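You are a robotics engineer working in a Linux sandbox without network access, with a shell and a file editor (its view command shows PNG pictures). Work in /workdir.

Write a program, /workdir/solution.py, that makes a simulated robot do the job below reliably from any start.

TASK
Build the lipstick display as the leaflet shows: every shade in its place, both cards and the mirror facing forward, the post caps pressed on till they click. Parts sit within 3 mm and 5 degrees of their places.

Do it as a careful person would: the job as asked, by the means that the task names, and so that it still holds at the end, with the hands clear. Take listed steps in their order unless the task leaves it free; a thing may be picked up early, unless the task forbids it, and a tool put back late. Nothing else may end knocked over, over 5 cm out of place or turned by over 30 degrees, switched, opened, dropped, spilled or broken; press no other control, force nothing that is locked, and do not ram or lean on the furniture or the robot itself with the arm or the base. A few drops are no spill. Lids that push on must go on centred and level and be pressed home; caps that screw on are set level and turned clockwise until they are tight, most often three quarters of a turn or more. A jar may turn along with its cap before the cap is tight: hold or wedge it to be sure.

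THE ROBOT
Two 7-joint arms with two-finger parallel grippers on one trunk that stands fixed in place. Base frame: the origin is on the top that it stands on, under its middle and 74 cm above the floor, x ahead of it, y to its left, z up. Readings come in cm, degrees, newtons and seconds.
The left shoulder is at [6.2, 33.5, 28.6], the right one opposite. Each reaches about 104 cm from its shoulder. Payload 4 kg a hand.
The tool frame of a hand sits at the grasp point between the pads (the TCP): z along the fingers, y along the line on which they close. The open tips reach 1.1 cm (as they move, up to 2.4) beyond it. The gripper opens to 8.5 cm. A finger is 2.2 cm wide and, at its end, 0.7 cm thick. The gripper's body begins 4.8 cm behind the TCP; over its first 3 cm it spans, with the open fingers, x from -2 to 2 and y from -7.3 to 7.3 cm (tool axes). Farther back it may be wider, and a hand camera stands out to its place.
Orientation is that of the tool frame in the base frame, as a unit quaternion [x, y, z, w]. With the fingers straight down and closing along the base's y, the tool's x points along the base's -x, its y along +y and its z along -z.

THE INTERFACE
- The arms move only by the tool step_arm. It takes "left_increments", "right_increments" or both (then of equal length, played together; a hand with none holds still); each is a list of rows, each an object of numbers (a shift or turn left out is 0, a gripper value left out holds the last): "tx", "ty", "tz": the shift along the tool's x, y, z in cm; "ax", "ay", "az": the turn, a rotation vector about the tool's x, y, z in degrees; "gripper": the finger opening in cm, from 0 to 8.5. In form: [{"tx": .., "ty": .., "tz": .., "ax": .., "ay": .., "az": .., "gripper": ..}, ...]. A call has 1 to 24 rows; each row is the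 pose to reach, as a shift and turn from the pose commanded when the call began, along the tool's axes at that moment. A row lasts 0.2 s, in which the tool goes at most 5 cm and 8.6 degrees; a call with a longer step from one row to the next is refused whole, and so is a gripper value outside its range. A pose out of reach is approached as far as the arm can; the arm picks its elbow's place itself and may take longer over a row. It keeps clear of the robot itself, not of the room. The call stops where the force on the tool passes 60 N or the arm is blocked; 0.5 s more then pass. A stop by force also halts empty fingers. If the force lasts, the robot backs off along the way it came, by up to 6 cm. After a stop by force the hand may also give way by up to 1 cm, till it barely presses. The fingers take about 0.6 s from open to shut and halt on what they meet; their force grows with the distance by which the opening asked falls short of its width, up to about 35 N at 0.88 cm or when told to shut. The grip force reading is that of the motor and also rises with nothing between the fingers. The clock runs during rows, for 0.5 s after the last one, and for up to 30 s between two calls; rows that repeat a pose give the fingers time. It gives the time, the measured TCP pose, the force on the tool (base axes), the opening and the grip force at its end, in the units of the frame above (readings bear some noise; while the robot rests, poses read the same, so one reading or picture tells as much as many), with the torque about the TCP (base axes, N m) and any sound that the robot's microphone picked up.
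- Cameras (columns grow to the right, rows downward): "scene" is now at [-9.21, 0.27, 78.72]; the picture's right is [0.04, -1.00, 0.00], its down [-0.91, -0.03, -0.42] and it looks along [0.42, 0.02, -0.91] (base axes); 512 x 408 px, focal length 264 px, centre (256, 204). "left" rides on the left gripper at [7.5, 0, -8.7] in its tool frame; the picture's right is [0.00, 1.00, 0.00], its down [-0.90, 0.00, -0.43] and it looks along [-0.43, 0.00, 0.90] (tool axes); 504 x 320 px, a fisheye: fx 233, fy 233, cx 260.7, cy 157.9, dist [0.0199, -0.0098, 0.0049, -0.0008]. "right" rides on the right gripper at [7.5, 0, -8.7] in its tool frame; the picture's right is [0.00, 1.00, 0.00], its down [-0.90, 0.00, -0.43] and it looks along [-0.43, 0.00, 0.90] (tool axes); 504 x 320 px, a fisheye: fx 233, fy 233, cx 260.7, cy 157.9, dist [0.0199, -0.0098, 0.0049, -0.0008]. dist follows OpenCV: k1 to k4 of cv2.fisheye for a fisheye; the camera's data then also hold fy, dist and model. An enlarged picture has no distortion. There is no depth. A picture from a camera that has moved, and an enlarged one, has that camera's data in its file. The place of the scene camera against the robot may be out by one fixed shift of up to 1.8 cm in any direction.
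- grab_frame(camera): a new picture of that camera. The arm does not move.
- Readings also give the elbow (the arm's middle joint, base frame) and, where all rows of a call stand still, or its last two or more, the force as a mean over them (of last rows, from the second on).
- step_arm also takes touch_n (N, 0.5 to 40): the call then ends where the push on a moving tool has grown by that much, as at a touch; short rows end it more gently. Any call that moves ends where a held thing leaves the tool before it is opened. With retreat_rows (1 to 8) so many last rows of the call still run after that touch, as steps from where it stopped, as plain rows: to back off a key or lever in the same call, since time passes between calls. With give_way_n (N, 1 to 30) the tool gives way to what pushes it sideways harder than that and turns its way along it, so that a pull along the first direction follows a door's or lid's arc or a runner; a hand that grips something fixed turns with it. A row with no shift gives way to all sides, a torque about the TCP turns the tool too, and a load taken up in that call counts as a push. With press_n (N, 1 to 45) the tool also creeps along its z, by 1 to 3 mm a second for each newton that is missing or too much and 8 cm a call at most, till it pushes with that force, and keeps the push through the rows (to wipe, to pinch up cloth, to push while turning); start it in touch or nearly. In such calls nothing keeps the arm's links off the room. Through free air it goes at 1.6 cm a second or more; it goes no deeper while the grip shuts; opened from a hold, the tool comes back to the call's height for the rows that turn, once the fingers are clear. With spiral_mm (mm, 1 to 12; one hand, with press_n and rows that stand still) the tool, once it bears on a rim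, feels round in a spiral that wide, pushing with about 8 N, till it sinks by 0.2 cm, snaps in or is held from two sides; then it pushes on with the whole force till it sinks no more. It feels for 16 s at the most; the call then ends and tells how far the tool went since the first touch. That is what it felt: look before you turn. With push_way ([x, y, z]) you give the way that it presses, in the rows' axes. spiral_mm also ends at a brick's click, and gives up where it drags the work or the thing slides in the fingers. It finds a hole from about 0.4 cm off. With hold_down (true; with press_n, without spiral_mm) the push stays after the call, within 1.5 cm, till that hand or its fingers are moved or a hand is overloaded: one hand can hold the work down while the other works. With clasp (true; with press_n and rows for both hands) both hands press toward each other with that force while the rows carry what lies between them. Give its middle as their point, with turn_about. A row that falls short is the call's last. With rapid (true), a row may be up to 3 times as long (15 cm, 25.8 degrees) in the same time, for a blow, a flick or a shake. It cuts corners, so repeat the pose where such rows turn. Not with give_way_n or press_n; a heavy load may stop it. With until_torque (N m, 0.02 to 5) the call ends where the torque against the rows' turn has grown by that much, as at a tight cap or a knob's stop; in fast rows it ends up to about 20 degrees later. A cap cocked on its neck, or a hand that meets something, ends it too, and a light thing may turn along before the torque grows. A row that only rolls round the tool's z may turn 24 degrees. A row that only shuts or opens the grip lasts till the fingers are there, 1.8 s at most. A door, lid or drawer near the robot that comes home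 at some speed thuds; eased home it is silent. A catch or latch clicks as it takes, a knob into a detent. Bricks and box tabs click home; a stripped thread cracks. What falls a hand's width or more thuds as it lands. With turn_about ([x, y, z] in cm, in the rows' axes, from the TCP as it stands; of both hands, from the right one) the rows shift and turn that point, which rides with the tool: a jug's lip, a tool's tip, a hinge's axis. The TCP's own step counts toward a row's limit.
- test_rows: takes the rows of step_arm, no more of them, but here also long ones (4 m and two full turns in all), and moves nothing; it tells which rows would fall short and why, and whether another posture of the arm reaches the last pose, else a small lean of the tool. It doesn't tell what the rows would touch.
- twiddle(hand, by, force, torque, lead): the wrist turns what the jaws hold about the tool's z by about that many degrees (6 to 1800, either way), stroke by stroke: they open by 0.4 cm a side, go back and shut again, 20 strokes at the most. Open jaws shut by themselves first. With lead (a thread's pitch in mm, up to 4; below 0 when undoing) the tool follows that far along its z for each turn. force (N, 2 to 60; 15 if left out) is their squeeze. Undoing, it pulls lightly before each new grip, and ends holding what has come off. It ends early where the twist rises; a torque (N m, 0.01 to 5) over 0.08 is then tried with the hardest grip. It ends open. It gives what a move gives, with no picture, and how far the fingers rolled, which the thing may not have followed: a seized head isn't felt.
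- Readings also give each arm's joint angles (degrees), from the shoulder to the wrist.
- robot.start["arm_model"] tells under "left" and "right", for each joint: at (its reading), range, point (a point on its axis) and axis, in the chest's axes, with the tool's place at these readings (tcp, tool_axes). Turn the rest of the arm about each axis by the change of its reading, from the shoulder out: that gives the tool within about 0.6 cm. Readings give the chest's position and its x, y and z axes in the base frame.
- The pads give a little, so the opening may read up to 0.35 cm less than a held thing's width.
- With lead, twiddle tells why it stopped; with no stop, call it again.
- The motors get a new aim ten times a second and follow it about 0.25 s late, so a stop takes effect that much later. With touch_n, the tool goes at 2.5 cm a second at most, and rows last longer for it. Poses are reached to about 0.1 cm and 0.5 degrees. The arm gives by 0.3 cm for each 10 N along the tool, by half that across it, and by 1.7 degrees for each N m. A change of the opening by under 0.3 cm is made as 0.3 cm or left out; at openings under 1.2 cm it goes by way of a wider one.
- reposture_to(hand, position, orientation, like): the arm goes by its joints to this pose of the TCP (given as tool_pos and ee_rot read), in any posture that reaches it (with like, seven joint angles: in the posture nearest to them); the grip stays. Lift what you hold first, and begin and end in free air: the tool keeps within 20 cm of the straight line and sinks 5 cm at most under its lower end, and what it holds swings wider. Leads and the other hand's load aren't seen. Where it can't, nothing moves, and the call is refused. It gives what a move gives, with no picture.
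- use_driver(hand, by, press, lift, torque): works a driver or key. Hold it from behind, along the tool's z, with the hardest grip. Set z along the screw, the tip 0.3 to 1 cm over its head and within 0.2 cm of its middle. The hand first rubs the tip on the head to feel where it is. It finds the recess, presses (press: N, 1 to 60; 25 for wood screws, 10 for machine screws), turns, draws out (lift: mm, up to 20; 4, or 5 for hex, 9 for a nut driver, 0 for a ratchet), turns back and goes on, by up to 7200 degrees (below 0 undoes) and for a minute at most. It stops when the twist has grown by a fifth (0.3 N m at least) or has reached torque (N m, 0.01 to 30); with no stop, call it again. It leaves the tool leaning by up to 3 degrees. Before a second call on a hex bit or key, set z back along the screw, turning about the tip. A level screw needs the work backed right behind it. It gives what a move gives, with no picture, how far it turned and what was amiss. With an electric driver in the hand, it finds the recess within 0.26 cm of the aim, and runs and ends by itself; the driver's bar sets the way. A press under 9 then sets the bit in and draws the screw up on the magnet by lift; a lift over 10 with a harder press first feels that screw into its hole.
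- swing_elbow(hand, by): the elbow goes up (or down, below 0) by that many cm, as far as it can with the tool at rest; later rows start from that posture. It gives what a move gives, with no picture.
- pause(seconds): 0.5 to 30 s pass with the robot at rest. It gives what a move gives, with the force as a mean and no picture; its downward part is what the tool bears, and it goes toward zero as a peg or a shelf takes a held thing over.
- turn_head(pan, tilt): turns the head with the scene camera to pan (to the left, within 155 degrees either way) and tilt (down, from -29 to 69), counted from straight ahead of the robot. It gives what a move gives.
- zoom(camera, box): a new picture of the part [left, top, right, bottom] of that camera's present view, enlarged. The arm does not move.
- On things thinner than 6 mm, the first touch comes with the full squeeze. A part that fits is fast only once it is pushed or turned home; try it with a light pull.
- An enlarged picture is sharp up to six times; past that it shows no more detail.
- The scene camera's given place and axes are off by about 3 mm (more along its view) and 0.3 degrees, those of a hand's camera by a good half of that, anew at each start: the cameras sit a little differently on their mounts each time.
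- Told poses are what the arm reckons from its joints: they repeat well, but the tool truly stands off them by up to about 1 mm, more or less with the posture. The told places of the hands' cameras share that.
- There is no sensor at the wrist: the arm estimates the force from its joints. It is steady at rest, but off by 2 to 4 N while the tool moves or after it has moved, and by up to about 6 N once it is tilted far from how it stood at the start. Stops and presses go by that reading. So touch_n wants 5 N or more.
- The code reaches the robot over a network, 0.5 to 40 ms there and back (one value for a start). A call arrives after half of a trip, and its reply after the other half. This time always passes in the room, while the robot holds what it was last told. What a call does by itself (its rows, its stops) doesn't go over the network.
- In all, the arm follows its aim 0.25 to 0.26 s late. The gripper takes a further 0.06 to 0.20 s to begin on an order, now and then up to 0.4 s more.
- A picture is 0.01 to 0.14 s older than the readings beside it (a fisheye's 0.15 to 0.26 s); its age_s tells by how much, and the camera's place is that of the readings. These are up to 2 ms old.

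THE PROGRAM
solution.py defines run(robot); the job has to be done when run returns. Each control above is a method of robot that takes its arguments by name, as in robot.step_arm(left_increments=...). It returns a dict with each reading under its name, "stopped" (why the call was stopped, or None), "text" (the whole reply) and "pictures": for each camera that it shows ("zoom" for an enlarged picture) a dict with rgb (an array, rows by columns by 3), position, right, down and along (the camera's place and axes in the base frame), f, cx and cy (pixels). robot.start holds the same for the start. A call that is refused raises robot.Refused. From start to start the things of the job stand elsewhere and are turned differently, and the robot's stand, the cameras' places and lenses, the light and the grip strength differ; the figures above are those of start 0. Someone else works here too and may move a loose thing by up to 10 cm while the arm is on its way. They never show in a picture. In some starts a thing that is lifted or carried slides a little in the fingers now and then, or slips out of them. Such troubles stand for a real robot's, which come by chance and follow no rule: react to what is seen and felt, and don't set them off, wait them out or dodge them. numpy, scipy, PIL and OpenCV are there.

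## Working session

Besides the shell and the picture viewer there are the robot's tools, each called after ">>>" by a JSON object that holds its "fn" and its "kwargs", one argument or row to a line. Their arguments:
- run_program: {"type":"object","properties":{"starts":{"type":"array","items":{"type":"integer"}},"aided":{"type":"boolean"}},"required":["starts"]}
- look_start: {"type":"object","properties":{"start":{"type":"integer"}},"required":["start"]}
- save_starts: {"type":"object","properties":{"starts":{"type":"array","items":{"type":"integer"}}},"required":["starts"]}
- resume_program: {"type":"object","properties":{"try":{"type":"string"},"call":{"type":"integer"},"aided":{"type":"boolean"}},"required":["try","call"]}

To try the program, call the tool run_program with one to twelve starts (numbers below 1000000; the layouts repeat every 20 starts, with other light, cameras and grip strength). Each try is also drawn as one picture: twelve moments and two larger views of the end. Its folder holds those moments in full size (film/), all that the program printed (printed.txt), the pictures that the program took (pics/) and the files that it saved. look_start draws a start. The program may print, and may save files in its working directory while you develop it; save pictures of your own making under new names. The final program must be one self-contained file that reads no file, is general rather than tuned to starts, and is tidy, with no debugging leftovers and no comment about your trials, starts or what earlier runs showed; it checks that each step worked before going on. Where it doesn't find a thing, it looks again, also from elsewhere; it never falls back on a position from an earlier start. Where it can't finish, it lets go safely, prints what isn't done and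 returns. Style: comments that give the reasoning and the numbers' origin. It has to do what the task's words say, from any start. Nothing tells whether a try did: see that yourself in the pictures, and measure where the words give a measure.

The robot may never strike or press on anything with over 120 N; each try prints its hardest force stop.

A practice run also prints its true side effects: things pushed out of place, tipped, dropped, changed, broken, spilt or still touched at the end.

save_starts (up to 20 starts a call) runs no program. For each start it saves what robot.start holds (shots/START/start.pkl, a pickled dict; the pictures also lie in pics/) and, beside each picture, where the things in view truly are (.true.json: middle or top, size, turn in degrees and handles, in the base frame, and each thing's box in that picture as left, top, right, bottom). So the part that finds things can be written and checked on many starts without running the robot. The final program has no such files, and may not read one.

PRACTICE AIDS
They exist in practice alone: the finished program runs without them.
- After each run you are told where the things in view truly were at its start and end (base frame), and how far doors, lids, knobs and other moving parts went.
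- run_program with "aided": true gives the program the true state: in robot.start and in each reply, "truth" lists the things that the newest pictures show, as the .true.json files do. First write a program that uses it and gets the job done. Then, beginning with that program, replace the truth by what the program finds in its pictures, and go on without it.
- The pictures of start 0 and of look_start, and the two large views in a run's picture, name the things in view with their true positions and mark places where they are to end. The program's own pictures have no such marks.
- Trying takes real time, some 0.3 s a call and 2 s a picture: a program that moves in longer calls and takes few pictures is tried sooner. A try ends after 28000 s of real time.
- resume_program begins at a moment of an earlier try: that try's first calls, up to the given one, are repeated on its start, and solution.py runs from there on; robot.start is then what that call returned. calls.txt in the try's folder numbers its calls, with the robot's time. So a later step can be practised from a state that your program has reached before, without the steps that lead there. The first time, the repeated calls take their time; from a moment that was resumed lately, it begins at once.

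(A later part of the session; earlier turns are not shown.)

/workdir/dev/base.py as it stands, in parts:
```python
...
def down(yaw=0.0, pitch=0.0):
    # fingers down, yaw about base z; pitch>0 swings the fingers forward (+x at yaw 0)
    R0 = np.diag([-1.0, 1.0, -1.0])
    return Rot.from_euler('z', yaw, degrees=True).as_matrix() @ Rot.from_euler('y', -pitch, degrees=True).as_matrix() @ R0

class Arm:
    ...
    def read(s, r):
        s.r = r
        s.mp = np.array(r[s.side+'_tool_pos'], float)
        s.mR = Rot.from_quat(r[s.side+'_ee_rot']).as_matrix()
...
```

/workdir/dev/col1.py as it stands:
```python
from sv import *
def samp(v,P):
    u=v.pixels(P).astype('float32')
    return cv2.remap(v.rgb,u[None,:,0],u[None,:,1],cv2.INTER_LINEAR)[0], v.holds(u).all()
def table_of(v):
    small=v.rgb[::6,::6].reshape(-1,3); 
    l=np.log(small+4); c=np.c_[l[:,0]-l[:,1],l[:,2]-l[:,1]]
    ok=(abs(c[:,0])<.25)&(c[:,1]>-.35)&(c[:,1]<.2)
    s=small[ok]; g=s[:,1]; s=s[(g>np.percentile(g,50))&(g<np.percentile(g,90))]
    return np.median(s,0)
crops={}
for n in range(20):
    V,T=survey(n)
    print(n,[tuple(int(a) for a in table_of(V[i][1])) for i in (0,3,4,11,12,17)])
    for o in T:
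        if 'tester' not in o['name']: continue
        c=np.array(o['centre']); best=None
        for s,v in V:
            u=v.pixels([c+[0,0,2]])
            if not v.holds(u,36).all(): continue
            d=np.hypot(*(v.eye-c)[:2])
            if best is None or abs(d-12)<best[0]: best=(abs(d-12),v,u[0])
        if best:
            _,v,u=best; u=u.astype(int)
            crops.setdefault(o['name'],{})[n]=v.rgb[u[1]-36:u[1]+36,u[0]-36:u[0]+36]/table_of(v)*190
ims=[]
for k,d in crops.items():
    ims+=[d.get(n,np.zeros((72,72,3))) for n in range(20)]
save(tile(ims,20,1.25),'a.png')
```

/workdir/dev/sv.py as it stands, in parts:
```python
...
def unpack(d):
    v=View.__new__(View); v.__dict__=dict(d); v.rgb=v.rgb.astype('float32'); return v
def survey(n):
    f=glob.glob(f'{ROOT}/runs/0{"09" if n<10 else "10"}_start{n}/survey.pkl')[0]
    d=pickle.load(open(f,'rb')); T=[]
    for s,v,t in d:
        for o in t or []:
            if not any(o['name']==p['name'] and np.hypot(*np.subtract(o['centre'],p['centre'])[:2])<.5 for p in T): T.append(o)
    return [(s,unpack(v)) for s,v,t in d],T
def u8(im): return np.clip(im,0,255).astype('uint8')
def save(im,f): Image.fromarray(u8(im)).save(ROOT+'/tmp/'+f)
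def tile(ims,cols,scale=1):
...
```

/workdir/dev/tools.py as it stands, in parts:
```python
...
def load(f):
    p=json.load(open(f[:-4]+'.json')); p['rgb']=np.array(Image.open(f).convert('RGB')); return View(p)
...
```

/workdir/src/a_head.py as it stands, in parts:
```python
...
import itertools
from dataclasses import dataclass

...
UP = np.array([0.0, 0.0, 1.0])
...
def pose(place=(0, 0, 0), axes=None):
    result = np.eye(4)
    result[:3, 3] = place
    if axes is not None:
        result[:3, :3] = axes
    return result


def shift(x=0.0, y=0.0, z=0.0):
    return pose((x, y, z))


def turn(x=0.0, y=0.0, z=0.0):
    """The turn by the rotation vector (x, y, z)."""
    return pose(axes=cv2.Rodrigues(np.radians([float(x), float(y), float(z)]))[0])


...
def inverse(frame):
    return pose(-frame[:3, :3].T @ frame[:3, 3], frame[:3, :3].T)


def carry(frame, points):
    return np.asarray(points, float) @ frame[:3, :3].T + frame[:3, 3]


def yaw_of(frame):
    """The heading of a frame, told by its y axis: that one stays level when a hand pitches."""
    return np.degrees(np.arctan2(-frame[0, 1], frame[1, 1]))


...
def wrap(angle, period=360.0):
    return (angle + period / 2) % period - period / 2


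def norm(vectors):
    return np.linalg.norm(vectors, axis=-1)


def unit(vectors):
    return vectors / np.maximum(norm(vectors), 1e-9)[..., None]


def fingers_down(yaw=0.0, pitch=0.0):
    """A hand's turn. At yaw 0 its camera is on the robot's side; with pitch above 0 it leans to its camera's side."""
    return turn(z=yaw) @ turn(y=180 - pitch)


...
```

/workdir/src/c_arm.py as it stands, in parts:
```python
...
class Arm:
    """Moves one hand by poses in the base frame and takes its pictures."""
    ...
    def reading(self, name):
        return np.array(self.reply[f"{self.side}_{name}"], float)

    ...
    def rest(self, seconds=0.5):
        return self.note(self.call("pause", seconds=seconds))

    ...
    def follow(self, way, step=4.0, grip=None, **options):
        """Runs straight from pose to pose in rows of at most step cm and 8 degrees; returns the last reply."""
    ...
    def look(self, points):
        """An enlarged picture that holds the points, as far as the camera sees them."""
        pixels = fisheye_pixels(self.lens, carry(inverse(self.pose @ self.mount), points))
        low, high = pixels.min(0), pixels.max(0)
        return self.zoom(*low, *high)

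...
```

View /workdir/tmp/a.png

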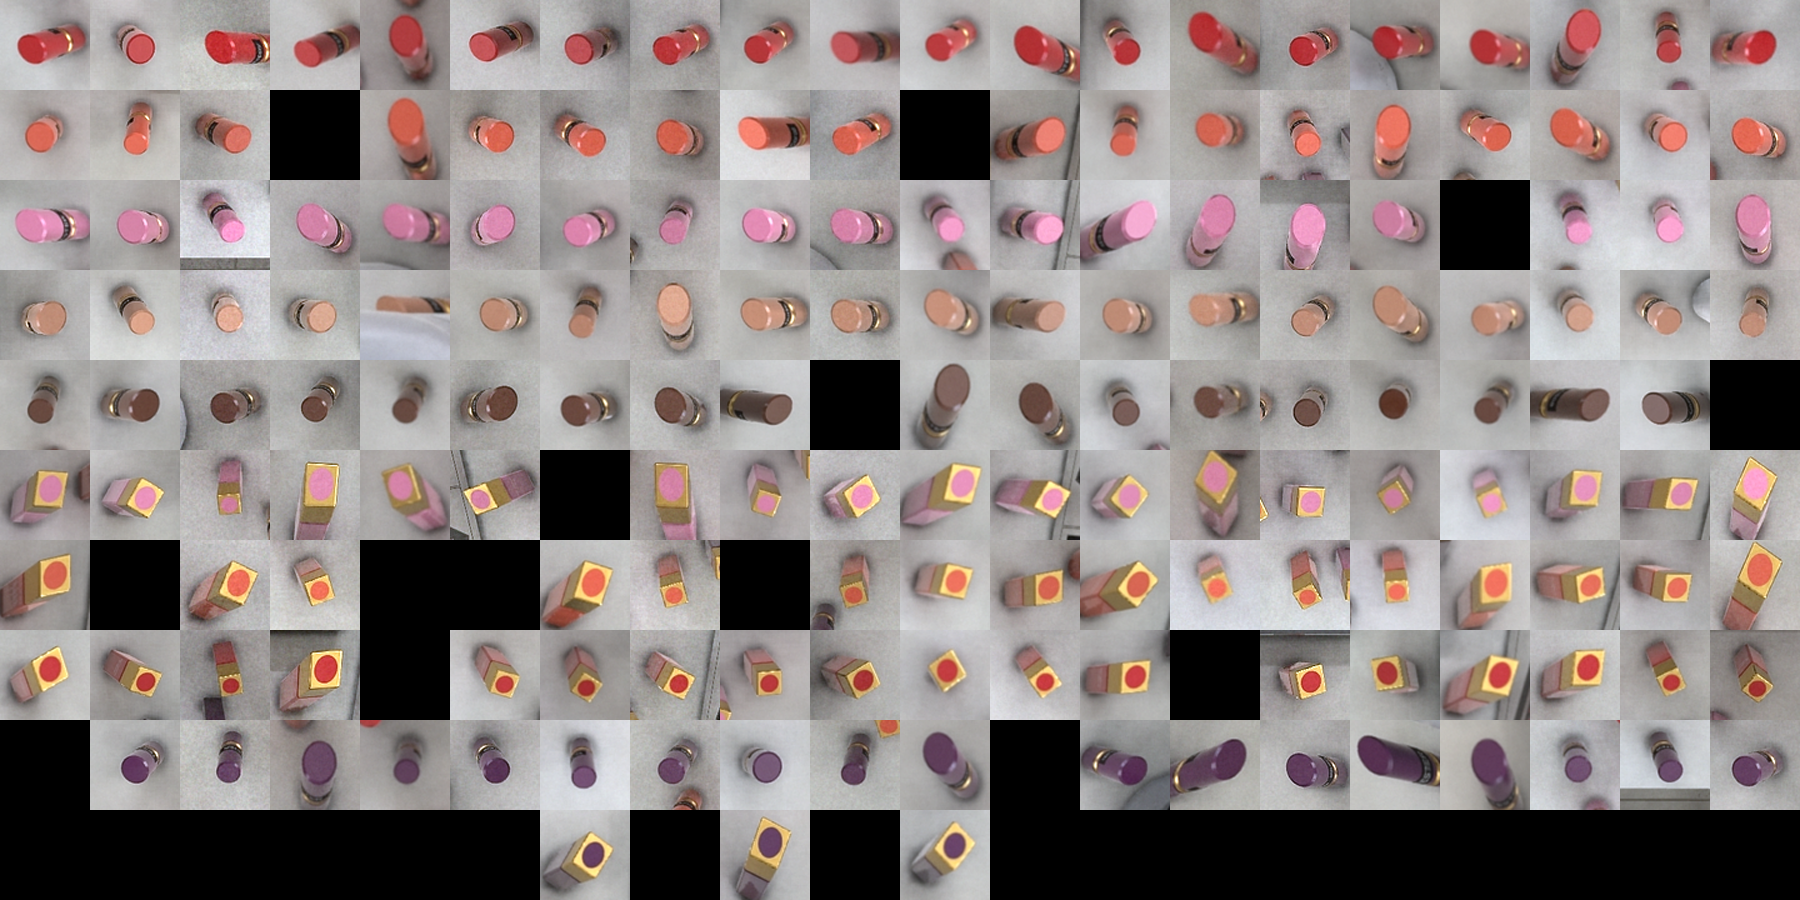

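```bash
cd /workdir/dev && cat > col2.py <<'EOF'
from sv import *
from col1 import samp,table_of
np.set_printoptions(precision=2,suppress=True,linewidth=150)
S={}
for n in range(20):
    V,T=survey(n)
    for s,v in V:
        t=table_of(v)
        for o in T:
            c=np.array(o['centre']); top=o['foot_top_z'][1]
            if np.hypot(*(v.eye-c)[:2])>25: continue
            def add(k,P):
                x,ok=samp(v,np.array(P))
                if ok: S.setdefault(k,[]).append(np.median(x,0)/t)
            R=turn(z=o['yaw'])[:3,:3]
            if 'tester' in o['name']:
                add(o['name'],[[c[0]+a,c[1]+b,top] for a in (-.2,0,.2) for b in (-.2,0,.2)])
            if 'riser' in o['name']:
                R=turn(z=o['yaw']+90)[:3,:3]
                add('riser',[R@[a,b,0]+[c[0],c[1],top] for a in (-1.5,1.5) for b in (-6,-2,2,6)])
                add('riserB',[R@[b,a,0]+[c[0],c[1],top] for a in (-1.5,1.5) for b in (-6,-2,2,6)])
            if 'post' in o['name']: add('post',[[c[0]+a,c[1]+b,16.5] for a in (-.6,.6) for b in (-.6,0,.6)])
            if 'mirror' in o['name']: add('wood',[[c[0]+a,c[1]+b,2.6] for a in (-2,2) for b in (-2,0,2)])
for k,x in sorted(S.items()):
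    x=np.array(x); a=x[:,0]-x[:,1]; b=x[:,2]-x[:,1]
    hue=np.degrees(np.arctan2(b,a)); sat=np.hypot(a,b)/x.max(1)
    print(f'{k:24s}',len(x),np.median(x,0),'hue',np.percentile(hue,[5,50,95]).round(0),'sat',np.percentile(sat,[5,50,95]),'max',np.percentile(x.max(1),[5,50,95]))
EOF
sed -i 's/^crops={}/if __name__!="__main__": raise_=1\ncrops={}/' col1.py; python3 - <<'EOF'
s=open('/workdir/dev/col1.py').read()
i=s.index('if __name__!=')
open('/workdir/dev/col1.py','w').write(s[:i])
EOF
python3 col2.py
```

```text
beige tester lipstick    47 [1.03 0.76 0.64] hue [-26. -23. -20.] sat [0.24 0.29 0.3 ] max [0.96 1.03 1.24]
brown tester lipstick    53 [0.55 0.39 0.34] hue [-20. -16. -10.] sat [0.21 0.3  0.37] max [0.51 0.55 0.69]
orange tester gloss      55 [1.22 0.57 0.46] hue [-10. -10.  -8.] sat [0.52 0.54 0.55] max [1.07 1.22 1.32]
orange tester lipstick   58 [1.18 0.57 0.46] hue [-10.  -9.  -8.] sat [0.47 0.53 0.56] max [1.08 1.18 1.31]
pink tester gloss        56 [1.18 0.75 0.95] hue [20. 24. 27.] sat [0.39 0.41 0.43] max [1.03 1.18 1.3 ]
pink tester lipstick     59 [1.18 0.74 0.95] hue [22. 25. 28.] sat [0.36 0.4  0.43] max [1.07 1.18 1.35]
post                     79 [0.96 0.78 0.45] hue [-77. -64. -39.] sat [0.02 0.4  0.43] max [0.49 0.96 1.52]
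purple tester gloss      9 [0.49 0.31 0.47] hue [40. 42. 45.] sat [0.48 0.5  0.51] max [0.42 0.49 0.55]
purple tester lipstick   62 [0.51 0.34 0.49] hue [39. 42. 45.] sat [0.38 0.45 0.63] max [0.45 0.51 0.63]
red tester gloss         61 [1.   0.31 0.32] hue [0. 2. 3.] sat [0.68 0.69 0.71] max [0.84 1.   1.09]
red tester lipstick      57 [0.98 0.3  0.32] hue [1. 2. 3.] sat [0.56 0.7  0.75] max [0.9  0.98 1.06]
riser                    29 [1.11 0.92 0.96] hue [ 7. 13. 21.] sat [0.15 0.18 0.21] max [1.02 1.11 1.24]
riserB                   21 [1.   0.92 0.95] hue [ 5. 14. 46.] sat [0.03 0.07 0.11] max [0.86 1.   1.11]
wood                     51 [0.7  0.59 0.45] hue [-56. -52. -41.] sat [0.21 0.25 0.27] max [0.65 0.7  0.74]
```

```bash
cd /workdir && cat > dev/measure_run.py <<'EOF'
import pickle
def swing(arm, place, yaw, pitch=0.0):
    S=arm.shoulder; P=arm.pose
    az=lambda p: np.degrees(np.arctan2(p[1]-S[1],p[0]-S[0]))
    q7=arm.reading('joint angles')[6]*(1 if arm.side=='left' else -1)
    rel0=180-q7; y0=yaw_of(P); rel0+=wrap(y0-az(P[:3,3])-rel0)
    p0=np.degrees(np.arcsin((turn(z=-y0)@P)[0,2]))
    dy=(yaw-az(place))%360+az(place)-rel0-az(P[:3,3])
    n=int(abs(dy)//100)+1
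    way=[shift(*(P[:3,3]+(np.array(place)-P[:3,3])*(i+1)/n))@fingers_down(y0+dy*(i+1)/n,p0+(pitch-p0)*(i+1)/n) for i in range(n)]
    r=arm.follow(way)
    if r['stopped']: print('STOP',r['stopped'])
def pack(v): 
    d=dict(v.__dict__); d['rgb']=v.rgb.astype('uint8'); return d
def cube(c,h): return np.array(list(itertools.product(*[(a-b,a+b) for a,b in zip(c,h)])))
def run(robot):
    L=Arm(robot,'left'); R=Arm(robot,'right'); out=[]
    def shot(tag,c,h):
        out.append((tag,pack(L.look(cube(c,h)))))
    def go(p,yaw,pitch=0):
        swing(L,p,yaw,pitch); L.rest()
    B=np.array([33,-1,2.6])
    rings=lambda: shot('rings',B+[-4.2,0,0],(1.6,10.6,0))
    go([38,-1,20],0); rings()
    for y in (11.4,-11.4):
        go([46,-1+y,31 if y<0 else 14],0) if y>0 else go([40,-1+y,16],0)
        shot('socket',B+[6,y,1],(2.5,2.5,1)); shot('end',B+[0,y*1.05,0],(3,4,0)); rings(); shot('slot',B+[-7.3,y*.9,0],(2,3,0))
    go([34,-1,14],0); rings(); shot('recess',B+[1,0,0],(2.5,9,0))
    for y in (-11.4,0,11.4):
        go([35,-1+y+ (5 if y<5 else 0),16],90); rings(); shot('socket',B+[6,y if y else 11.4,1],(2.5,2.5,1)); shot('end',B+[0,(y if y else 11.4)*1.05,0],(3,4,0)); shot('slot',B+[-7.3,(y if y else 11.4)*.9,0],(2,3,0))
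    go([30,-1,16],180); rings()
    for y in (11.4,-11.4): shot('socket',B+[6,y,1],(2.5,2.5,1)); shot('end',B+[0,y*1.05,0],(3,4,0))
    go([30,-1,26],180); rings()
    go([33,-1,26],90); rings()
    # rack from the side
    go([42,18,22],90,35); shot('post',[42,34,9],(2,2,9)); shot('posttop',[42,34,16],(2,2,2))
    go([42,18,30],90,0); go([30,28,26],30,0); go([30,28,18],0,40); shot('rack',[42,31.5,8],(5,13,9)); shot('mirror',[42,24.5,7],(1,4,6)); shot('post',[42,37,9],(1,5,9))
    go([30,28,30],0,0)
    pickle.dump(out,open('m.pkl','wb'))
EOF
cat src/a_head.py src/b_view.py src/c_arm.py dev/measure_run.py > solution.py
```

```text
(no output)
```

>>> {"fn": "run_program", "kwargs": {
  "starts": [0]
}}

```text
start 0: the program ran to its end; ended at 43 s after 65 calls; force stops 0; side effects: none; picture: runs/011_start0/film.png
truly, at the start (base frame, cm): grooved post middle [42.0, 40.0, 8.9], turned -90.0 degrees; grooved post middle [42.0, 34.0, 8.9], turned -90.0 degrees; header card middle [46.3, 31.5, 4.0], turned -90.0 degrees; shade strip middle [37.7, 31.5, 2.4], turned -90.0 degrees; round mirror middle [42.0, 24.5, 6.6], turned -90.0 degrees; gloss riser middle [26.3, 33.0, 2.2], turned -62.0 degrees; wand pot middle [20.1, 47.5, 3.4], turned -1.0 degrees; red tester lipstick middle [8.1, -17.9, 3.6], turned -90.0 degrees; orange tester lipstick middle [23.0, -48.4, 3.6], turned -11.0 degrees; pink tester lipstick middle [7.7, -13.1, 3.6], turned 119.0 degrees; purple tester lipstick middle [27.7, -35.3, 3.6], turned 53.0 degrees; beige tester lipstick middle [20.1, -11.9, 3.6], turned -122.0 degrees; brown tester lipstick middle [22.9, -41.2, 3.6], turned -136.0 degrees; pink tester gloss middle [36.9, -38.8, 3.9], turned -94.0 degrees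; orange tester gloss middle [41.7, -37.3, 3.9], turned -79.0 degrees; red tester gloss middle [36.6, -23.8, 3.9], turned -63.0 degrees
truly, at the end (base frame, cm): grooved post middle [42.0, 40.0, 8.9], turned -90.0 degrees; grooved post middle [42.0, 34.0, 8.9], turned -90.0 degrees; header card middle [46.3, 31.5, 4.0], turned -90.0 degrees; shade strip middle [37.7, 31.5, 2.4], turned -90.0 degrees; round mirror middle [42.0, 24.5, 6.6], turned -90.0 degrees; gloss riser middle [26.3, 33.0, 2.2], turned -62.0 degrees; wand pot middle [20.1, 47.5, 3.4], turned -1.0 degrees; red tester lipstick middle [8.1, -17.9, 3.6], turned -90.0 degrees; orange tester lipstick middle [23.0, -48.4, 3.6], turned -11.0 degrees; pink tester lipstick middle [7.7, -13.1, 3.6], turned 119.0 degrees; purple tester lipstick middle [27.7, -35.3, 3.6], turned 53.0 degrees; beige tester lipstick middle [20.1, -11.9, 3.6], turned -122.0 degrees; brown tester lipstick middle [22.9, -41.2, 3.6], turned -136.0 degrees; pink tester gloss middle [36.9, -38.8, 3.9], turned -94.0 degrees; orange tester gloss middle [41.7, -37.3, 3.9], turned -79.0 degrees; red tester gloss middle [36.6, -23.8, 3.9], turned -63.0 degrees
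```

```bash
cd /workdir && cat > src/d_shapes.py <<'EOF'


# ---------------------------------------------------------------------------------------------------------------------
# Shapes: every thing is a few boxes, drums and balls. They serve both to find it in a picture and to keep clear of it.
# ---------------------------------------------------------------------------------------------------------------------

@dataclass
class Solid:
    shape: str              # "box", "drum" or "ball"; one of no height is a mere outline, such as the rim of a hole
    frame: np.ndarray       # its middle and axes in the frame of its thing
    half: np.ndarray
    sharp: bool = True      # whether its edges are known well enough to go by

    def gaps(self, points):
        """How far the points lie outside it (below 0: inside)."""
        local = np.abs(carry(inverse(self.frame), points))
        if self.shape == "ball":
            return norm(local) - self.half[0]
        over = local - self.half
        if self.shape == "drum":
            over = np.stack([norm(local[..., :2]) - self.half[0], over[..., 2]], -1)
        return norm(np.maximum(over, 0)) + np.minimum(over.max(-1), 0)

    def hides(self, points, eye):
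        """Which points it hides from the eye. It is taken a little thinner, so that it does not hide its own edges."""
        half = self.half - 0.04
        if half.min() <= 0:
            return np.zeros(len(points), bool)
        start = carry(inverse(self.frame), points)
        way = carry(inverse(self.frame), eye) - start + 1e-9
        ends = np.sort([(-half - start) / way, (half - start) / way], axis=0)
        enter, leave = ends[0].max(-1), ends[1].min(-1)
        if self.shape != "box":
            axes = slice(0, 3 if self.shape == "ball" else 2)
            square = (way[:, axes] ** 2).sum(-1)
            middle = -(start * way)[:, axes].sum(-1) / square
            chord = middle ** 2 - ((start[:, axes] ** 2).sum(-1) - half[0] ** 2) / square
            chord = np.sign(chord) * np.sqrt(np.abs(chord))
            enter, leave = np.maximum(enter, middle - chord), np.minimum(leave, middle + chord)
        return np.maximum(enter, 0) < np.minimum(leave, 1)

    def edges(self, eye):
        """Points on the edges that face the eye, and the direction of the edge at each."""
        eye, half, axes, found = carry(inverse(self.frame), eye), self.half, np.eye(3), []

        def line(middle, axis):
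            reach = max(half[axis] - 0.15, 0)       # corners are rounded off
            steps = np.linspace(-reach, reach, int(np.clip(reach * 8, 2, 24)))
            found.append((middle + steps[:, None] * axes[axis], np.tile(axes[axis], (len(steps), 1))))

        angles = np.radians(np.arange(0, 360, 12))
        ring = np.c_[np.cos(angles), np.sin(angles), 0 * angles]
        levels = (1, -1) if half[2] else (1,)
        if self.shape == "box":
            for axis in range(3 if half[2] else 2):
                one, two = (other for other in range(3) if other != axis)
                for a, b in itertools.product((1, -1), levels if two == 2 else (1, -1)):
                    if a * eye[one] > half[one] or b * eye[two] > half[two]:
                        line(a * half[one] * axes[one] + b * half[two] * axes[two], axis)
        elif self.shape == "drum":
            for level in levels:
                seen = (ring @ eye > half[0]) | (level * eye[2] > half[2])
                found.append((half[0] * ring[seen] + level * half[2] * UP, np.cross(UP, ring[seen])))
            if half[2] and norm(eye[:2]) > half[0]:
                for side in (1, -1):
                    angle = np.arctan2(eye[1], eye[0]) + side * np.arccos(half[0] / norm(eye[:2]))
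                    line(half[0] * np.array([np.cos(angle), np.sin(angle), 0]), 2)
        else:
            toward, share = unit(eye), half[0] / norm(eye)
            across = unit(np.cross(toward, (0.6, 0.8, 0)))
            ring = ring @ np.array([across, np.cross(toward, across), toward])
            found.append((half[0] * (share * toward + np.sqrt(1 - share ** 2) * ring), np.cross(toward, ring)))
        points, ways = (np.vstack([np.zeros((0, 3))] + [pair[i] for pair in found]) for i in (0, 1))
        return carry(self.frame, points), ways @ self.frame[:3, :3].T

    def skin(self, spacing):
        """Points all over its surface."""
        steps = [np.linspace(-1, 1, int(np.ceil(2 * half / spacing)) + 1 + (self.shape != "box")) for half in self.half]
        grid = np.array(list(itertools.product(*steps)))
        grid = grid[np.abs(grid).max(-1) == 1]
        if self.shape != "box":
            axes = slice(0, 3 if self.shape == "ball" else 2)
            grid[:, axes] = unit(grid[:, axes]) * np.abs(grid[:, axes]).max(-1, keepdims=True)
        return carry(self.frame, grid * self.half)


def box(depth, width, low, high, x=0.0, y=0.0, sharp=True):
    return Solid("box", shift(x, y, (low + high) / 2), np.array([depth, width, high - low]) / 2, sharp)


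def drum(diameter, low, high, x=0.0, y=0.0, sharp=True):
    return Solid("drum", shift(x, y, (low + high) / 2), np.array([diameter, diameter, high - low]) / 2, sharp)


def placed(solids, frame):
    return [Solid(solid.shape, frame @ solid.frame, solid.half, solid.sharp) for solid in solids]
EOF
cat > src/f_fit.py <<'EOF'


# ---------------------------------------------------------------------------------------------------------------------
# Fitting a shape to the edges in pictures
# ---------------------------------------------------------------------------------------------------------------------

def moved(frame, change):
    """The frame after a small change: a shift (first three numbers) and a turn along its own axes."""
    return frame @ shift(*change[:3]) @ turn(*change[3:])


class Edges:
    """The edges of a shape that one view should show, and how sharply the picture changes to either side of them."""
    STEP = 0.5      # pixels between two samples across an edge

    def __init__(self, view, solids, frame, reach, screens=()):
        eye = carry(inverse(frame), view.eye)
        points, ways = map(np.vstack, zip(*(solid.edges(eye) for solid in solids if solid.sharp)))
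        world = carry(frame, points)
        pixels = view.pixels(world)
        along = view.pixels(carry(frame, points + 0.01 * ways)) - pixels
        scale = view.focal / norm(world - view.eye)     # pixels in a cm
        keep = view.holds(pixels, 6) & (norm(along) > 0.002 * scale)        # an edge seen end-on tells nothing
        for solid in placed(solids, frame) + view.fingers + list(screens):
            keep[keep] = ~solid.hides(world[keep], view.eye)
        self.view, self.points, self.pixels, self.scale = view, points[keep], pixels[keep], scale[keep]
        along = unit(along[keep])
        self.across = along[:, ::-1] * (1, -1)
        half = int(reach * scale.mean() / self.STEP) + 6
        self.steps = np.arange(-half, half + 1) * self.STEP
        self.slope = np.zeros((len(self.points), len(self.steps)))
        if len(self.points):
            spots = self.pixels[:, None] + self.steps[:, None] * self.across[:, None]
            profile = np.mean([sample(view.smooth, spots + tap * along[:, None]) for tap in (-3, -1.5, 0, 1.5, 3)], 0)
            self.slope[:, 1:-1] = norm(profile[:, 2:] - profile[:, :-2])
        # Weak and strong edges count nearly alike: gloss makes some very strong, and shade hides others.
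        crest = cv2.dilate(self.slope, np.ones((1, 3))) == self.slope if len(self.points) else False
        self.crests = np.where(crest, self.slope ** 2 / (self.slope ** 2 + view.grain ** 2), 0)

    def offsets(self, frame, camera=None):
        """How far across themselves the edges move in the picture when the shape takes this pose."""
        return ((self.view.pixels(carry(frame, self.points), camera) - self.pixels) * self.across).sum(-1)

    def match(self, frame, window):
        """Takes for each point the best edge within about window cm of where this pose puts it."""
        spread = np.maximum(window * self.scale, 1.2)[:, None]
        worth = self.crests * np.exp(-0.5 * ((self.steps - self.offsets(frame)[:, None]) / spread) ** 2)
        rows, best = np.arange(len(worth)), np.clip(worth.argmax(1), 1, len(self.steps) - 2)
        before, at, after = (self.slope[rows, best + i] for i in (-1, 0, 1))
        vertex = np.clip((after - before) / (2 * np.maximum(2 * at - before - after, 1e-9)), -1, 1)
        self.found, self.worth = self.steps[best] + self.STEP * vertex, worth[rows, best]

    def misses(self, frame, camera=None):
        """The matched edges' distances from the shape at this pose, in cm."""
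        return (self.offsets(frame, camera) - self.found) / self.scale * np.sqrt(self.worth)


def fit(solids, frame, views, reach, screens=()):
    """The pose near frame at which the solids' edges lie best on those of the views, and the share of edges found.

    reach tells for each shift and turn along the frame's axes how far off the pose may be; 0 holds it fixed."""
    reach, first = np.array(reach, float), frame
    free = np.flatnonzero(reach)

    def changed(numbers):
        change = np.zeros(6)
        change[free] = numbers
        return moved(first, change)

    size = max(norm(solid.frame[:3, 3]) + norm(solid.half) for solid in solids)
    span = min(norm(reach[:3]) + np.radians(norm(reach[3:])) * size, 1.5)
    seen = [edges for edges in (Edges(view, solids, frame, span, screens) for view in views) if len(edges.points)]
    if not seen:
        return frame, 0.0
    # First a search over the whole reach, with the edges' motion taken as linear, in rounds that narrow it down.
    rates = [np.array([edges.offsets(changed(step * 0.1)) * 10 for step in np.diag(reach[free])]) for edges in seen]
    count = max(int(6000 ** (1 / len(free))) // 2, 2)
    grid = np.array(list(itertools.product(np.linspace(-1, 1, 2 * min(count, 15) + 1), repeat=len(free))))
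    numbers = np.zeros(len(free))
    for share in (1, 0.3):
        trials, score = numbers + share * grid, 0
        for edges, rate in zip(seen, rates):
            blur = max(share * np.abs(rate).max(0).mean() / count / edges.STEP / 2, 2)
            worth = cv2.GaussianBlur(edges.crests, (0, 1), blur) * blur
            spots = np.clip((trials @ rate - edges.steps[0]) / edges.STEP + 0.5, 0, len(edges.steps) - 1).astype(int)
            score = score + worth[np.arange(len(worth)), spots].sum(1)
        numbers = trials[np.argmax(score * (1 - 0.03 * (trials ** 2).sum(1)))]
    numbers = numbers * reach[free]
    for window in (0.06, 0.04, 0.03):
        frame = changed(numbers)
        seen = [edges for edges in (Edges(view, solids, frame, 0.2, screens) for view in views) if len(edges.points)]
        if not seen:
            return first, 0.0
        for edges in seen:
            edges.match(frame, window)
        numbers = least_squares(
            lambda x: np.concatenate([edges.misses(changed(x)) for edges in seen] + [0.02 * x / reach[free]]),
            numbers, loss="soft_l1", f_scale=0.015, x_scale=reach[free]).x
    return changed(numbers), float(np.concatenate([edges.worth for edges in seen]).mean())
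EOF
cat > src/b_view.py <<'EOF'


# ---------------------------------------------------------------------------------------------------------------------
# Pictures
# ---------------------------------------------------------------------------------------------------------------------

# The hand camera in the tool frame, from the robot's description; its axes are the picture's right, down and along.
CAMERA_MOUNT = pose((7.5, 0, -8.7), np.array([[0, -0.9028, -0.43], [1, 0, 0], [0, -0.43, 0.9028]]))


def camera_pose(picture):
    """The camera's pose as a picture tells it, with the rounded axes made square again."""
    left, _, right = np.linalg.svd(np.array([picture["right"], picture["down"], picture["along"]], float).T)
    return pose(picture["position"], left @ right)


def fisheye_pixels(lens, points):
    """Where points, given in the camera's frame, lie in the plain picture of a hand camera."""
    aside = np.hypot(points[:, 0], points[:, 1]) + 1e-9
    angle = np.arctan2(aside, points[:, 2])
    radius = lens["f"] * angle * (1 + sum(k * angle ** (2 * i + 2) for i, k in enumerate(lens.get("dist", ()))))
    return points[:, :2] * (radius / aside)[:, None] + (lens["cx"], lens["cy"])


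def sample(image, pixels):
    """The image's values at a table (rows by columns by 2) of pixels."""
    return cv2.remap(image, pixels.astype(np.float32), None, cv2.INTER_LINEAR, borderMode=cv2.BORDER_REPLICATE)


class View:
    """An enlarged picture (these have no distortion) with the poses of its camera and of the hand."""

    def __init__(self, picture, camera, hand, opening):
        self.rgb = np.asarray(picture["rgb"], np.float32)
        self.focal = picture["f"]
        # Pixel centres lie at half numbers in the camera's data and at whole ones in an array.
        self.middle = np.array([picture["cx"], picture["cy"]]) - 0.5
        self.camera, self.hand, self.opening = camera, hand, opening

    @property
    def eye(self):
        return self.camera[:3, 3]

    @cached_property
    def smooth(self):
        """The picture with less grain, and with its dark parts stretched so that edges show on the black base."""
        return cv2.GaussianBlur(np.sqrt(self.rgb + 5), (0, 0), 1.0)

    @cached_property
    def grain(self):
        """The slope from which on a change in the smooth picture is more likely an edge than grain or shade."""
        return 0.06 + 2 * np.median(norm(np.diff(self.smooth[::4], axis=1)))

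    @cached_property
    def fingers(self):
        return placed(hand_solids(self.opening, 0.1), self.hand)

    def pixels(self, points, camera=None):
        camera = self.camera if camera is None else camera
        local = (np.asarray(points, float) - camera[:3, 3]) @ camera[:3, :3]
        return self.middle + self.focal * local[..., :2] / np.maximum(local[..., 2:], 1e-3)

    def holds(self, pixels, border=2):
        return np.all((pixels >= border) & (pixels < np.array(self.rgb.shape[1::-1]) - 1 - border), axis=-1)
EOF
sed -i 's/^from dataclasses import dataclass/from dataclasses import dataclass\nfrom functools import cached_property/' src/a_head.py
cat > src/e_parts.py <<'EOF'


def finger_reach(opening):
    """How far the fingertips reach beyond the TCP: they swing on links of 5.75 cm, from 1.1 cm when open to 2.4."""
    return np.sqrt(5.75 ** 2 - (3.7 - (8.54 - opening) / 2) ** 2) - 3.3


def hand_solids(opening, grown=0.0):
    """The hand in its tool frame, as measured in pictures that the other hand took of it."""
    tip, inner = finger_reach(opening), opening / 2
    solids = [box(3.8, 8.4, -9.7, -4.8), drum(7.5, -13, -9.7), drum(9.2, -31, -13),
              box(2.5, 2.6, -12, -8, x=-4.25),                                      # counterweight
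              box(6.1, 2.6, -12.5, -9, x=6.75), box(4.1, 9.2, -18, -13, x=5.75)]    # the two cameras
    for side in (1, -1):
        solids += [box(2.2, 0.7, tip - 0.7, tip, y=side * (inner + 0.35)),
                   box(2.2, 1.35, tip - 4.4, tip - 0.7, y=side * (inner + 0.675))]
        # Each finger's two links, as bars between their joints.
        for depth, *joints in ((2.8, (inner + 2.4, tip - 5.1), (6.05, -7.3)), (3.8, (inner + 0.7, tip - 4.6), (1.3, -6.7))):
            start, end = (np.array([0, side * y, z]) for y, z in joints)
            lean = np.degrees(np.arctan2(start[1] - end[1], end[2] - start[2]))
            solids.append(Solid("box", shift(*(start + end) / 2) @ turn(x=lean),
                                np.array([depth / 2, 0.6, norm(end - start) / 2 + 0.45])))
        solids.append(box(2.8, 2.4, tip - 5.6, tip - 4.3, y=side * (inner + 1.5)))
    return [Solid(solid.shape, solid.frame, solid.half + grown) for solid in solids]
EOF
cat >> dev/sv.py <<'EOF'
def draw(v,solids,frame,scale=2,im=None,col=(0,255,0),gain=1,screens=(),crop=False):
    if im is None: im=cv2.resize(u8(255*(np.clip(v.rgb/255*gain,0,1))**.75),None,fx=scale,fy=scale,interpolation=cv2.INTER_CUBIC)
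    e=Edges(v,solids,frame,.1,screens)
    for p in e.pixels:
        cv2.circle(im,tuple((((p+.5)*scale-.5)*16).astype(int)),14,col,-1,cv2.LINE_AA,4)
    if crop and len(e.pixels):
        lo=np.maximum((e.pixels.min(0)*scale-crop).astype(int),0); hi=(e.pixels.max(0)*scale+crop).astype(int)
        im=im[lo[1]:hi[1],lo[0]:hi[0]]
    return im
def rect(v,frame,x0,x1,y0,y1,z,res):
    xs=x1-(np.arange(int(round((x1-x0)/res)))+.5)*res; ys=y1-(np.arange(int(round((y1-y0)/res)))+.5)*res
    X,Y=np.meshgrid(xs,ys,indexing='ij')
    return cv2.remap(v.rgb,v.pixels(carry(frame,np.stack([X,Y,np.full_like(X,z)],-1))).astype('float32'),None,cv2.INTER_CUBIC)
np.set_printoptions(precision=3,suppress=True,linewidth=160)
EOF
cd dev && python3 -c "
from sv import *
d=pickle.load(open('../runs/011_start0/m.pkl','rb'))
ims=[]
for i,(t,v) in enumerate(d):
    im=u8(255*(v['rgb']/255)**.7); cv2.putText(im,f'{i} {t}',(5,30),0,1,(255,255,0),2); ims.append(im)
save(tile(ims,8,.45),'a.png')"
```

```text
(no output)
```

View /workdir/tmp/a.png

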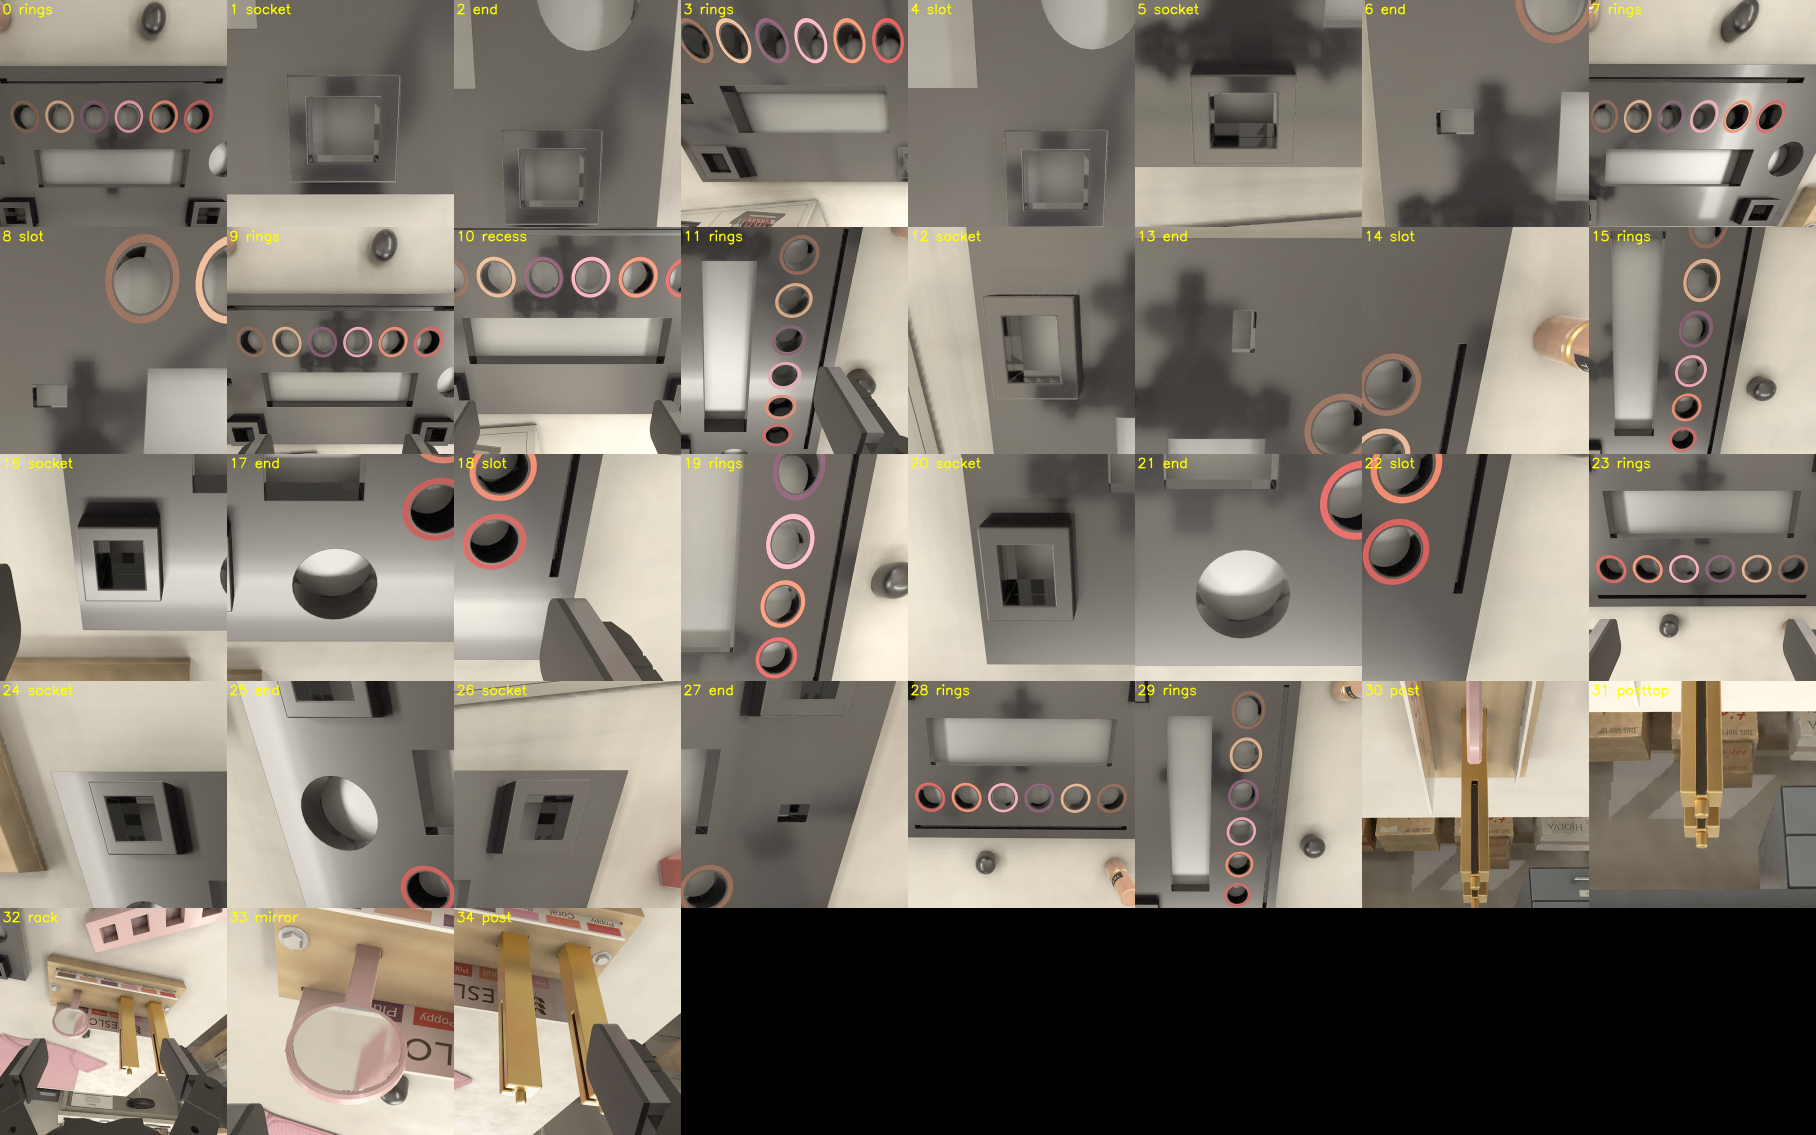

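```bash
cd /workdir/dev && cat > meas1.py <<'EOF'
from sv import *
d=[(t,unpack(v)) for t,v in pickle.load(open('../runs/011_start0/m.pkl','rb'))]
rings=[drum(D,2.6,2.6,-4.2,y) for y in np.arange(-9,9.1,3.6) for D in (2.98,2.38)]
F0=shift(33,-1,0)
RV=[v for t,v in d if t=='rings']
own=[]
for v in RV:
    f,q=fit(rings,F0,[v],(.6,.6,0,0,0,1)); f,q=fit(rings,f,[v],(.1,.1,.3,0,0,.3)); own.append(f); print(f[:3,3],round(yaw_of(f),2),round(q,2))
E=[Edges(v,rings,f,.2) for v,f in zip(RV,own)]
for e,f in zip(E,own): e.match(f,.03)
def res(x): return np.concatenate([e.misses(moved(F0,[*x[:3],0,0,x[3]]),moved(e.view.camera,x[4:])) for e in E])
x=least_squares(res,np.zeros(10),loss='soft_l1',f_scale=.015).x; print(x, np.median(abs(res(x))))
B=moved(F0,[*x[:3],0,0,x[3]])
for t,v in d: v.camera=moved(v.camera,x[4:])
for v in RV:
    f,q=fit(rings,B,[v],(.1,.1,0,0,0,.3)); print((inverse(B)@f)[:3,3],round(yaw_of(inverse(B)@f),2),round(q,2))
pickle.dump(([(t,{k:v.__dict__[k] for k in ('rgb','focal','middle','camera','hand','opening')}) for t,v in d],B),open('../tmp/m2.pkl','wb'))
EOF
time python3 meas1.py
```

```text
[33.031 -1.032 -0.248] -0.05 0.86
[33.09  -1.079 -0.137] -0.14 0.87
[32.992 -1.012 -0.225] 0.03 0.82
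[33.048 -1.025 -0.242] -0.03 0.86
[32.923 -0.845 -0.243] -0.04 0.78
[32.95  -0.857 -0.242] -0.04 0.86
[32.968 -0.88  -0.219] -0.03 0.83
[32.775 -0.938 -0.23 ] -0.01 0.86
[32.76  -0.918 -0.28 ] -0.03 0.88
[32.976 -0.868 -0.243] -0.03 0.85
[-0.092  0.014  3.129 -0.227  0.015  1.253 -3.076 -0.15   0.012  0.225] 0.022161764899515254
[0. 0. 0.] 0.0 0.0
[0. 0. 0.] 0.0 0.0
[0. 0. 0.] 0.0 0.0
[0. 0. 0.] 0.0 0.0
[0. 0. 0.] 0.0 0.0
[0. 0. 0.] 0.0 0.0
[0. 0. 0.] 0.0 0.0
[0. 0. 0.] 0.0 0.0
[0. 0. 0.] 0.0 0.0
[0. 0. 0.] 0.0 0.0
real	0m2.160s
user	0m3.481s
sys	0m0.409s
```

```bash
cd /workdir/dev && sed -i 's/moved(F0,\[\*x\[:3\],0,0,x\[3\]\])/moved(F0,[*x[:2],0,0,0,x[3]])/g' meas1.py && python3 meas1.py | tail -11 && cat > meas2.py <<'EOF'
from sv import *
d,B=pickle.load(open('../tmp/m2.pkl','rb')); d=[(t,unpack(v)) for t,v in d]
def free(make,x0,views,F=B,steps=(.12,.06,.03,.03),name=''):
    x=np.array(x0,float)
    for w in steps:
        obs=[]
        for v in views:
            S=make(x); e=Edges(v,S,F,.4)
            if len(e.points)==0: continue
            e.match(F,w)
            # tie each point to its solid in normalised coordinates
            k=np.argmin([abs(s.gaps(e.points)) for s in S],0)
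            loc=np.array([carry(inverse(S[j].frame),p)/np.maximum(S[j].half,1e-9) for j,p in zip(k,e.points)])
            obs.append((e,k,loc))
        def res(x):
            S=make(x); out=[]
            for e,k,loc in obs:
                H=np.array([s.half for s in S])[k]; M=np.array([s.frame for s in S])[k]
                e.points=np.einsum('nij,nj->ni',M[:,:3,:3],loc*H)+M[:,:3,3]
                out.append(e.misses(F))
            return np.concatenate(out)
        x=least_squares(res,x,loss='soft_l1',f_scale=.01).x
    print(name,x,'med',np.median(abs(res(x))).round(4),'worth',np.mean(np.concatenate([e.worth for e,_,_ in obs])).round(2),len(obs))
    return x
V=lambda *i:[d[j][1] for j in i]
if __name__=='__main__':
  RV=[v for t,v in d if t=='rings']
  free(lambda x:[drum(D,2.6,2.6,-4.2,y*x[2]) for y in np.arange(-2.5,2.6) for D in x[:2]],[2.98,2.38,3.6],RV,name='rings')
  ims=[]
  for s,vs in ((1,V(1,2,16,20,24)),(-1,V(5,12,26))):
    mk=lambda x:[box(x[0],x[1],x[4],x[4],x[2],x[3]),box(x[5],x[6],x[4],x[4],x[2],x[3])]
    x=free(mk,[2.1,2.5,6,s*11.35,4.4,3.5,3.9],vs,steps=(.2,.12,.06,.03,.03),name='socket')
    ims+=[draw(v,mk(x),B,1) for v in vs]
  mk=lambda x:[box(x[0],x[1],x[4],x[4],x[2],x[3])]
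  vs=V(6,8,13,27); x=free(mk,[.9,1.5,0,-12.8,2.6],vs,name='mirror'); ims+=[draw(v,mk(x),B,1) for v in vs]
  vs=V(0,9,10,11,15,23,28,29,17,21,13); x=free(mk,[4.15,17.15,1,0,2.6],vs,name='recess')
  mk=lambda x:[box(x[0],x[1],2.6,2.6,x[2],x[3])]
  vs=V(0,7,14,18,22,23,28,15,19); x=free(mk,[.42,21.8,-7.3,0],vs,name='slot'); ims+=[draw(v,mk(x),B,1) for v in vs[2:6]]
  vs=V(0,7,9,14,18,22,23,28,16,17,20,21,24,25,26,27,1,5,6); x=free(mk,[17,32,0,0],vs,name='outline')
  mk=lambda x:[drum(x[0],x[3],x[3],x[1],x[2])]
  vs=V(17,21,25,7,2); x=free(mk,[3.75,0,12.8,2.6],vs,name='pot')
  save(tile(ims,4,.9),'a.png')
EOF
python3 meas2.py
```

```text
[-0.089  0.015 -0.698 -0.232  0.01  -0.074 -0.238 -0.102  0.027  0.236] 0.021975688178187437
[0.002 0.015 0.   ] -0.01 0.83
[ 0.004 -0.014  0.   ] -0.04 0.88
[-0.005  0.024  0.   ] 0.09 0.82
[-0.003 -0.005  0.   ] -0.04 0.83
[0.009 0.009 0.   ] 0.02 0.78
[-0.     0.003  0.   ] 0.01 0.86
[-0.006 -0.015  0.   ] 0.03 0.84
[ 0.007 -0.004  0.   ] -0.03 0.85
[-0.014 -0.004  0.   ] -0.03 0.86
[ 0.015 -0.001  0.   ] 0.03 0.85
rings [2.958 2.38  3.598] med 0.0166 worth 0.86 10
socket [ 4.731  2.531  6.126 11.464  3.834  3.427  3.711] med 0.0074 worth 0.53 5
socket [ 99.633   1.855   6.171 -11.502   3.806   3.384   3.734] med 0.006 worth 0.8 3
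mirror [  0.887   1.502   0.008 -12.807   2.542] med 0.0065 worth 0.89 4
recess [ 4.162 17.162  0.999  0.008  2.572] med 0.0106 worth 0.87 11
slot [ 0.417 21.785 -7.289  0.004] med 0.0133 worth 0.83 9
outline [16.966 31.934  0.002  0.005] med 0.0099 worth 0.9 19
pot [ 3.758  0.01  12.768  2.62 ] med 0.0098 worth 0.92 5
```

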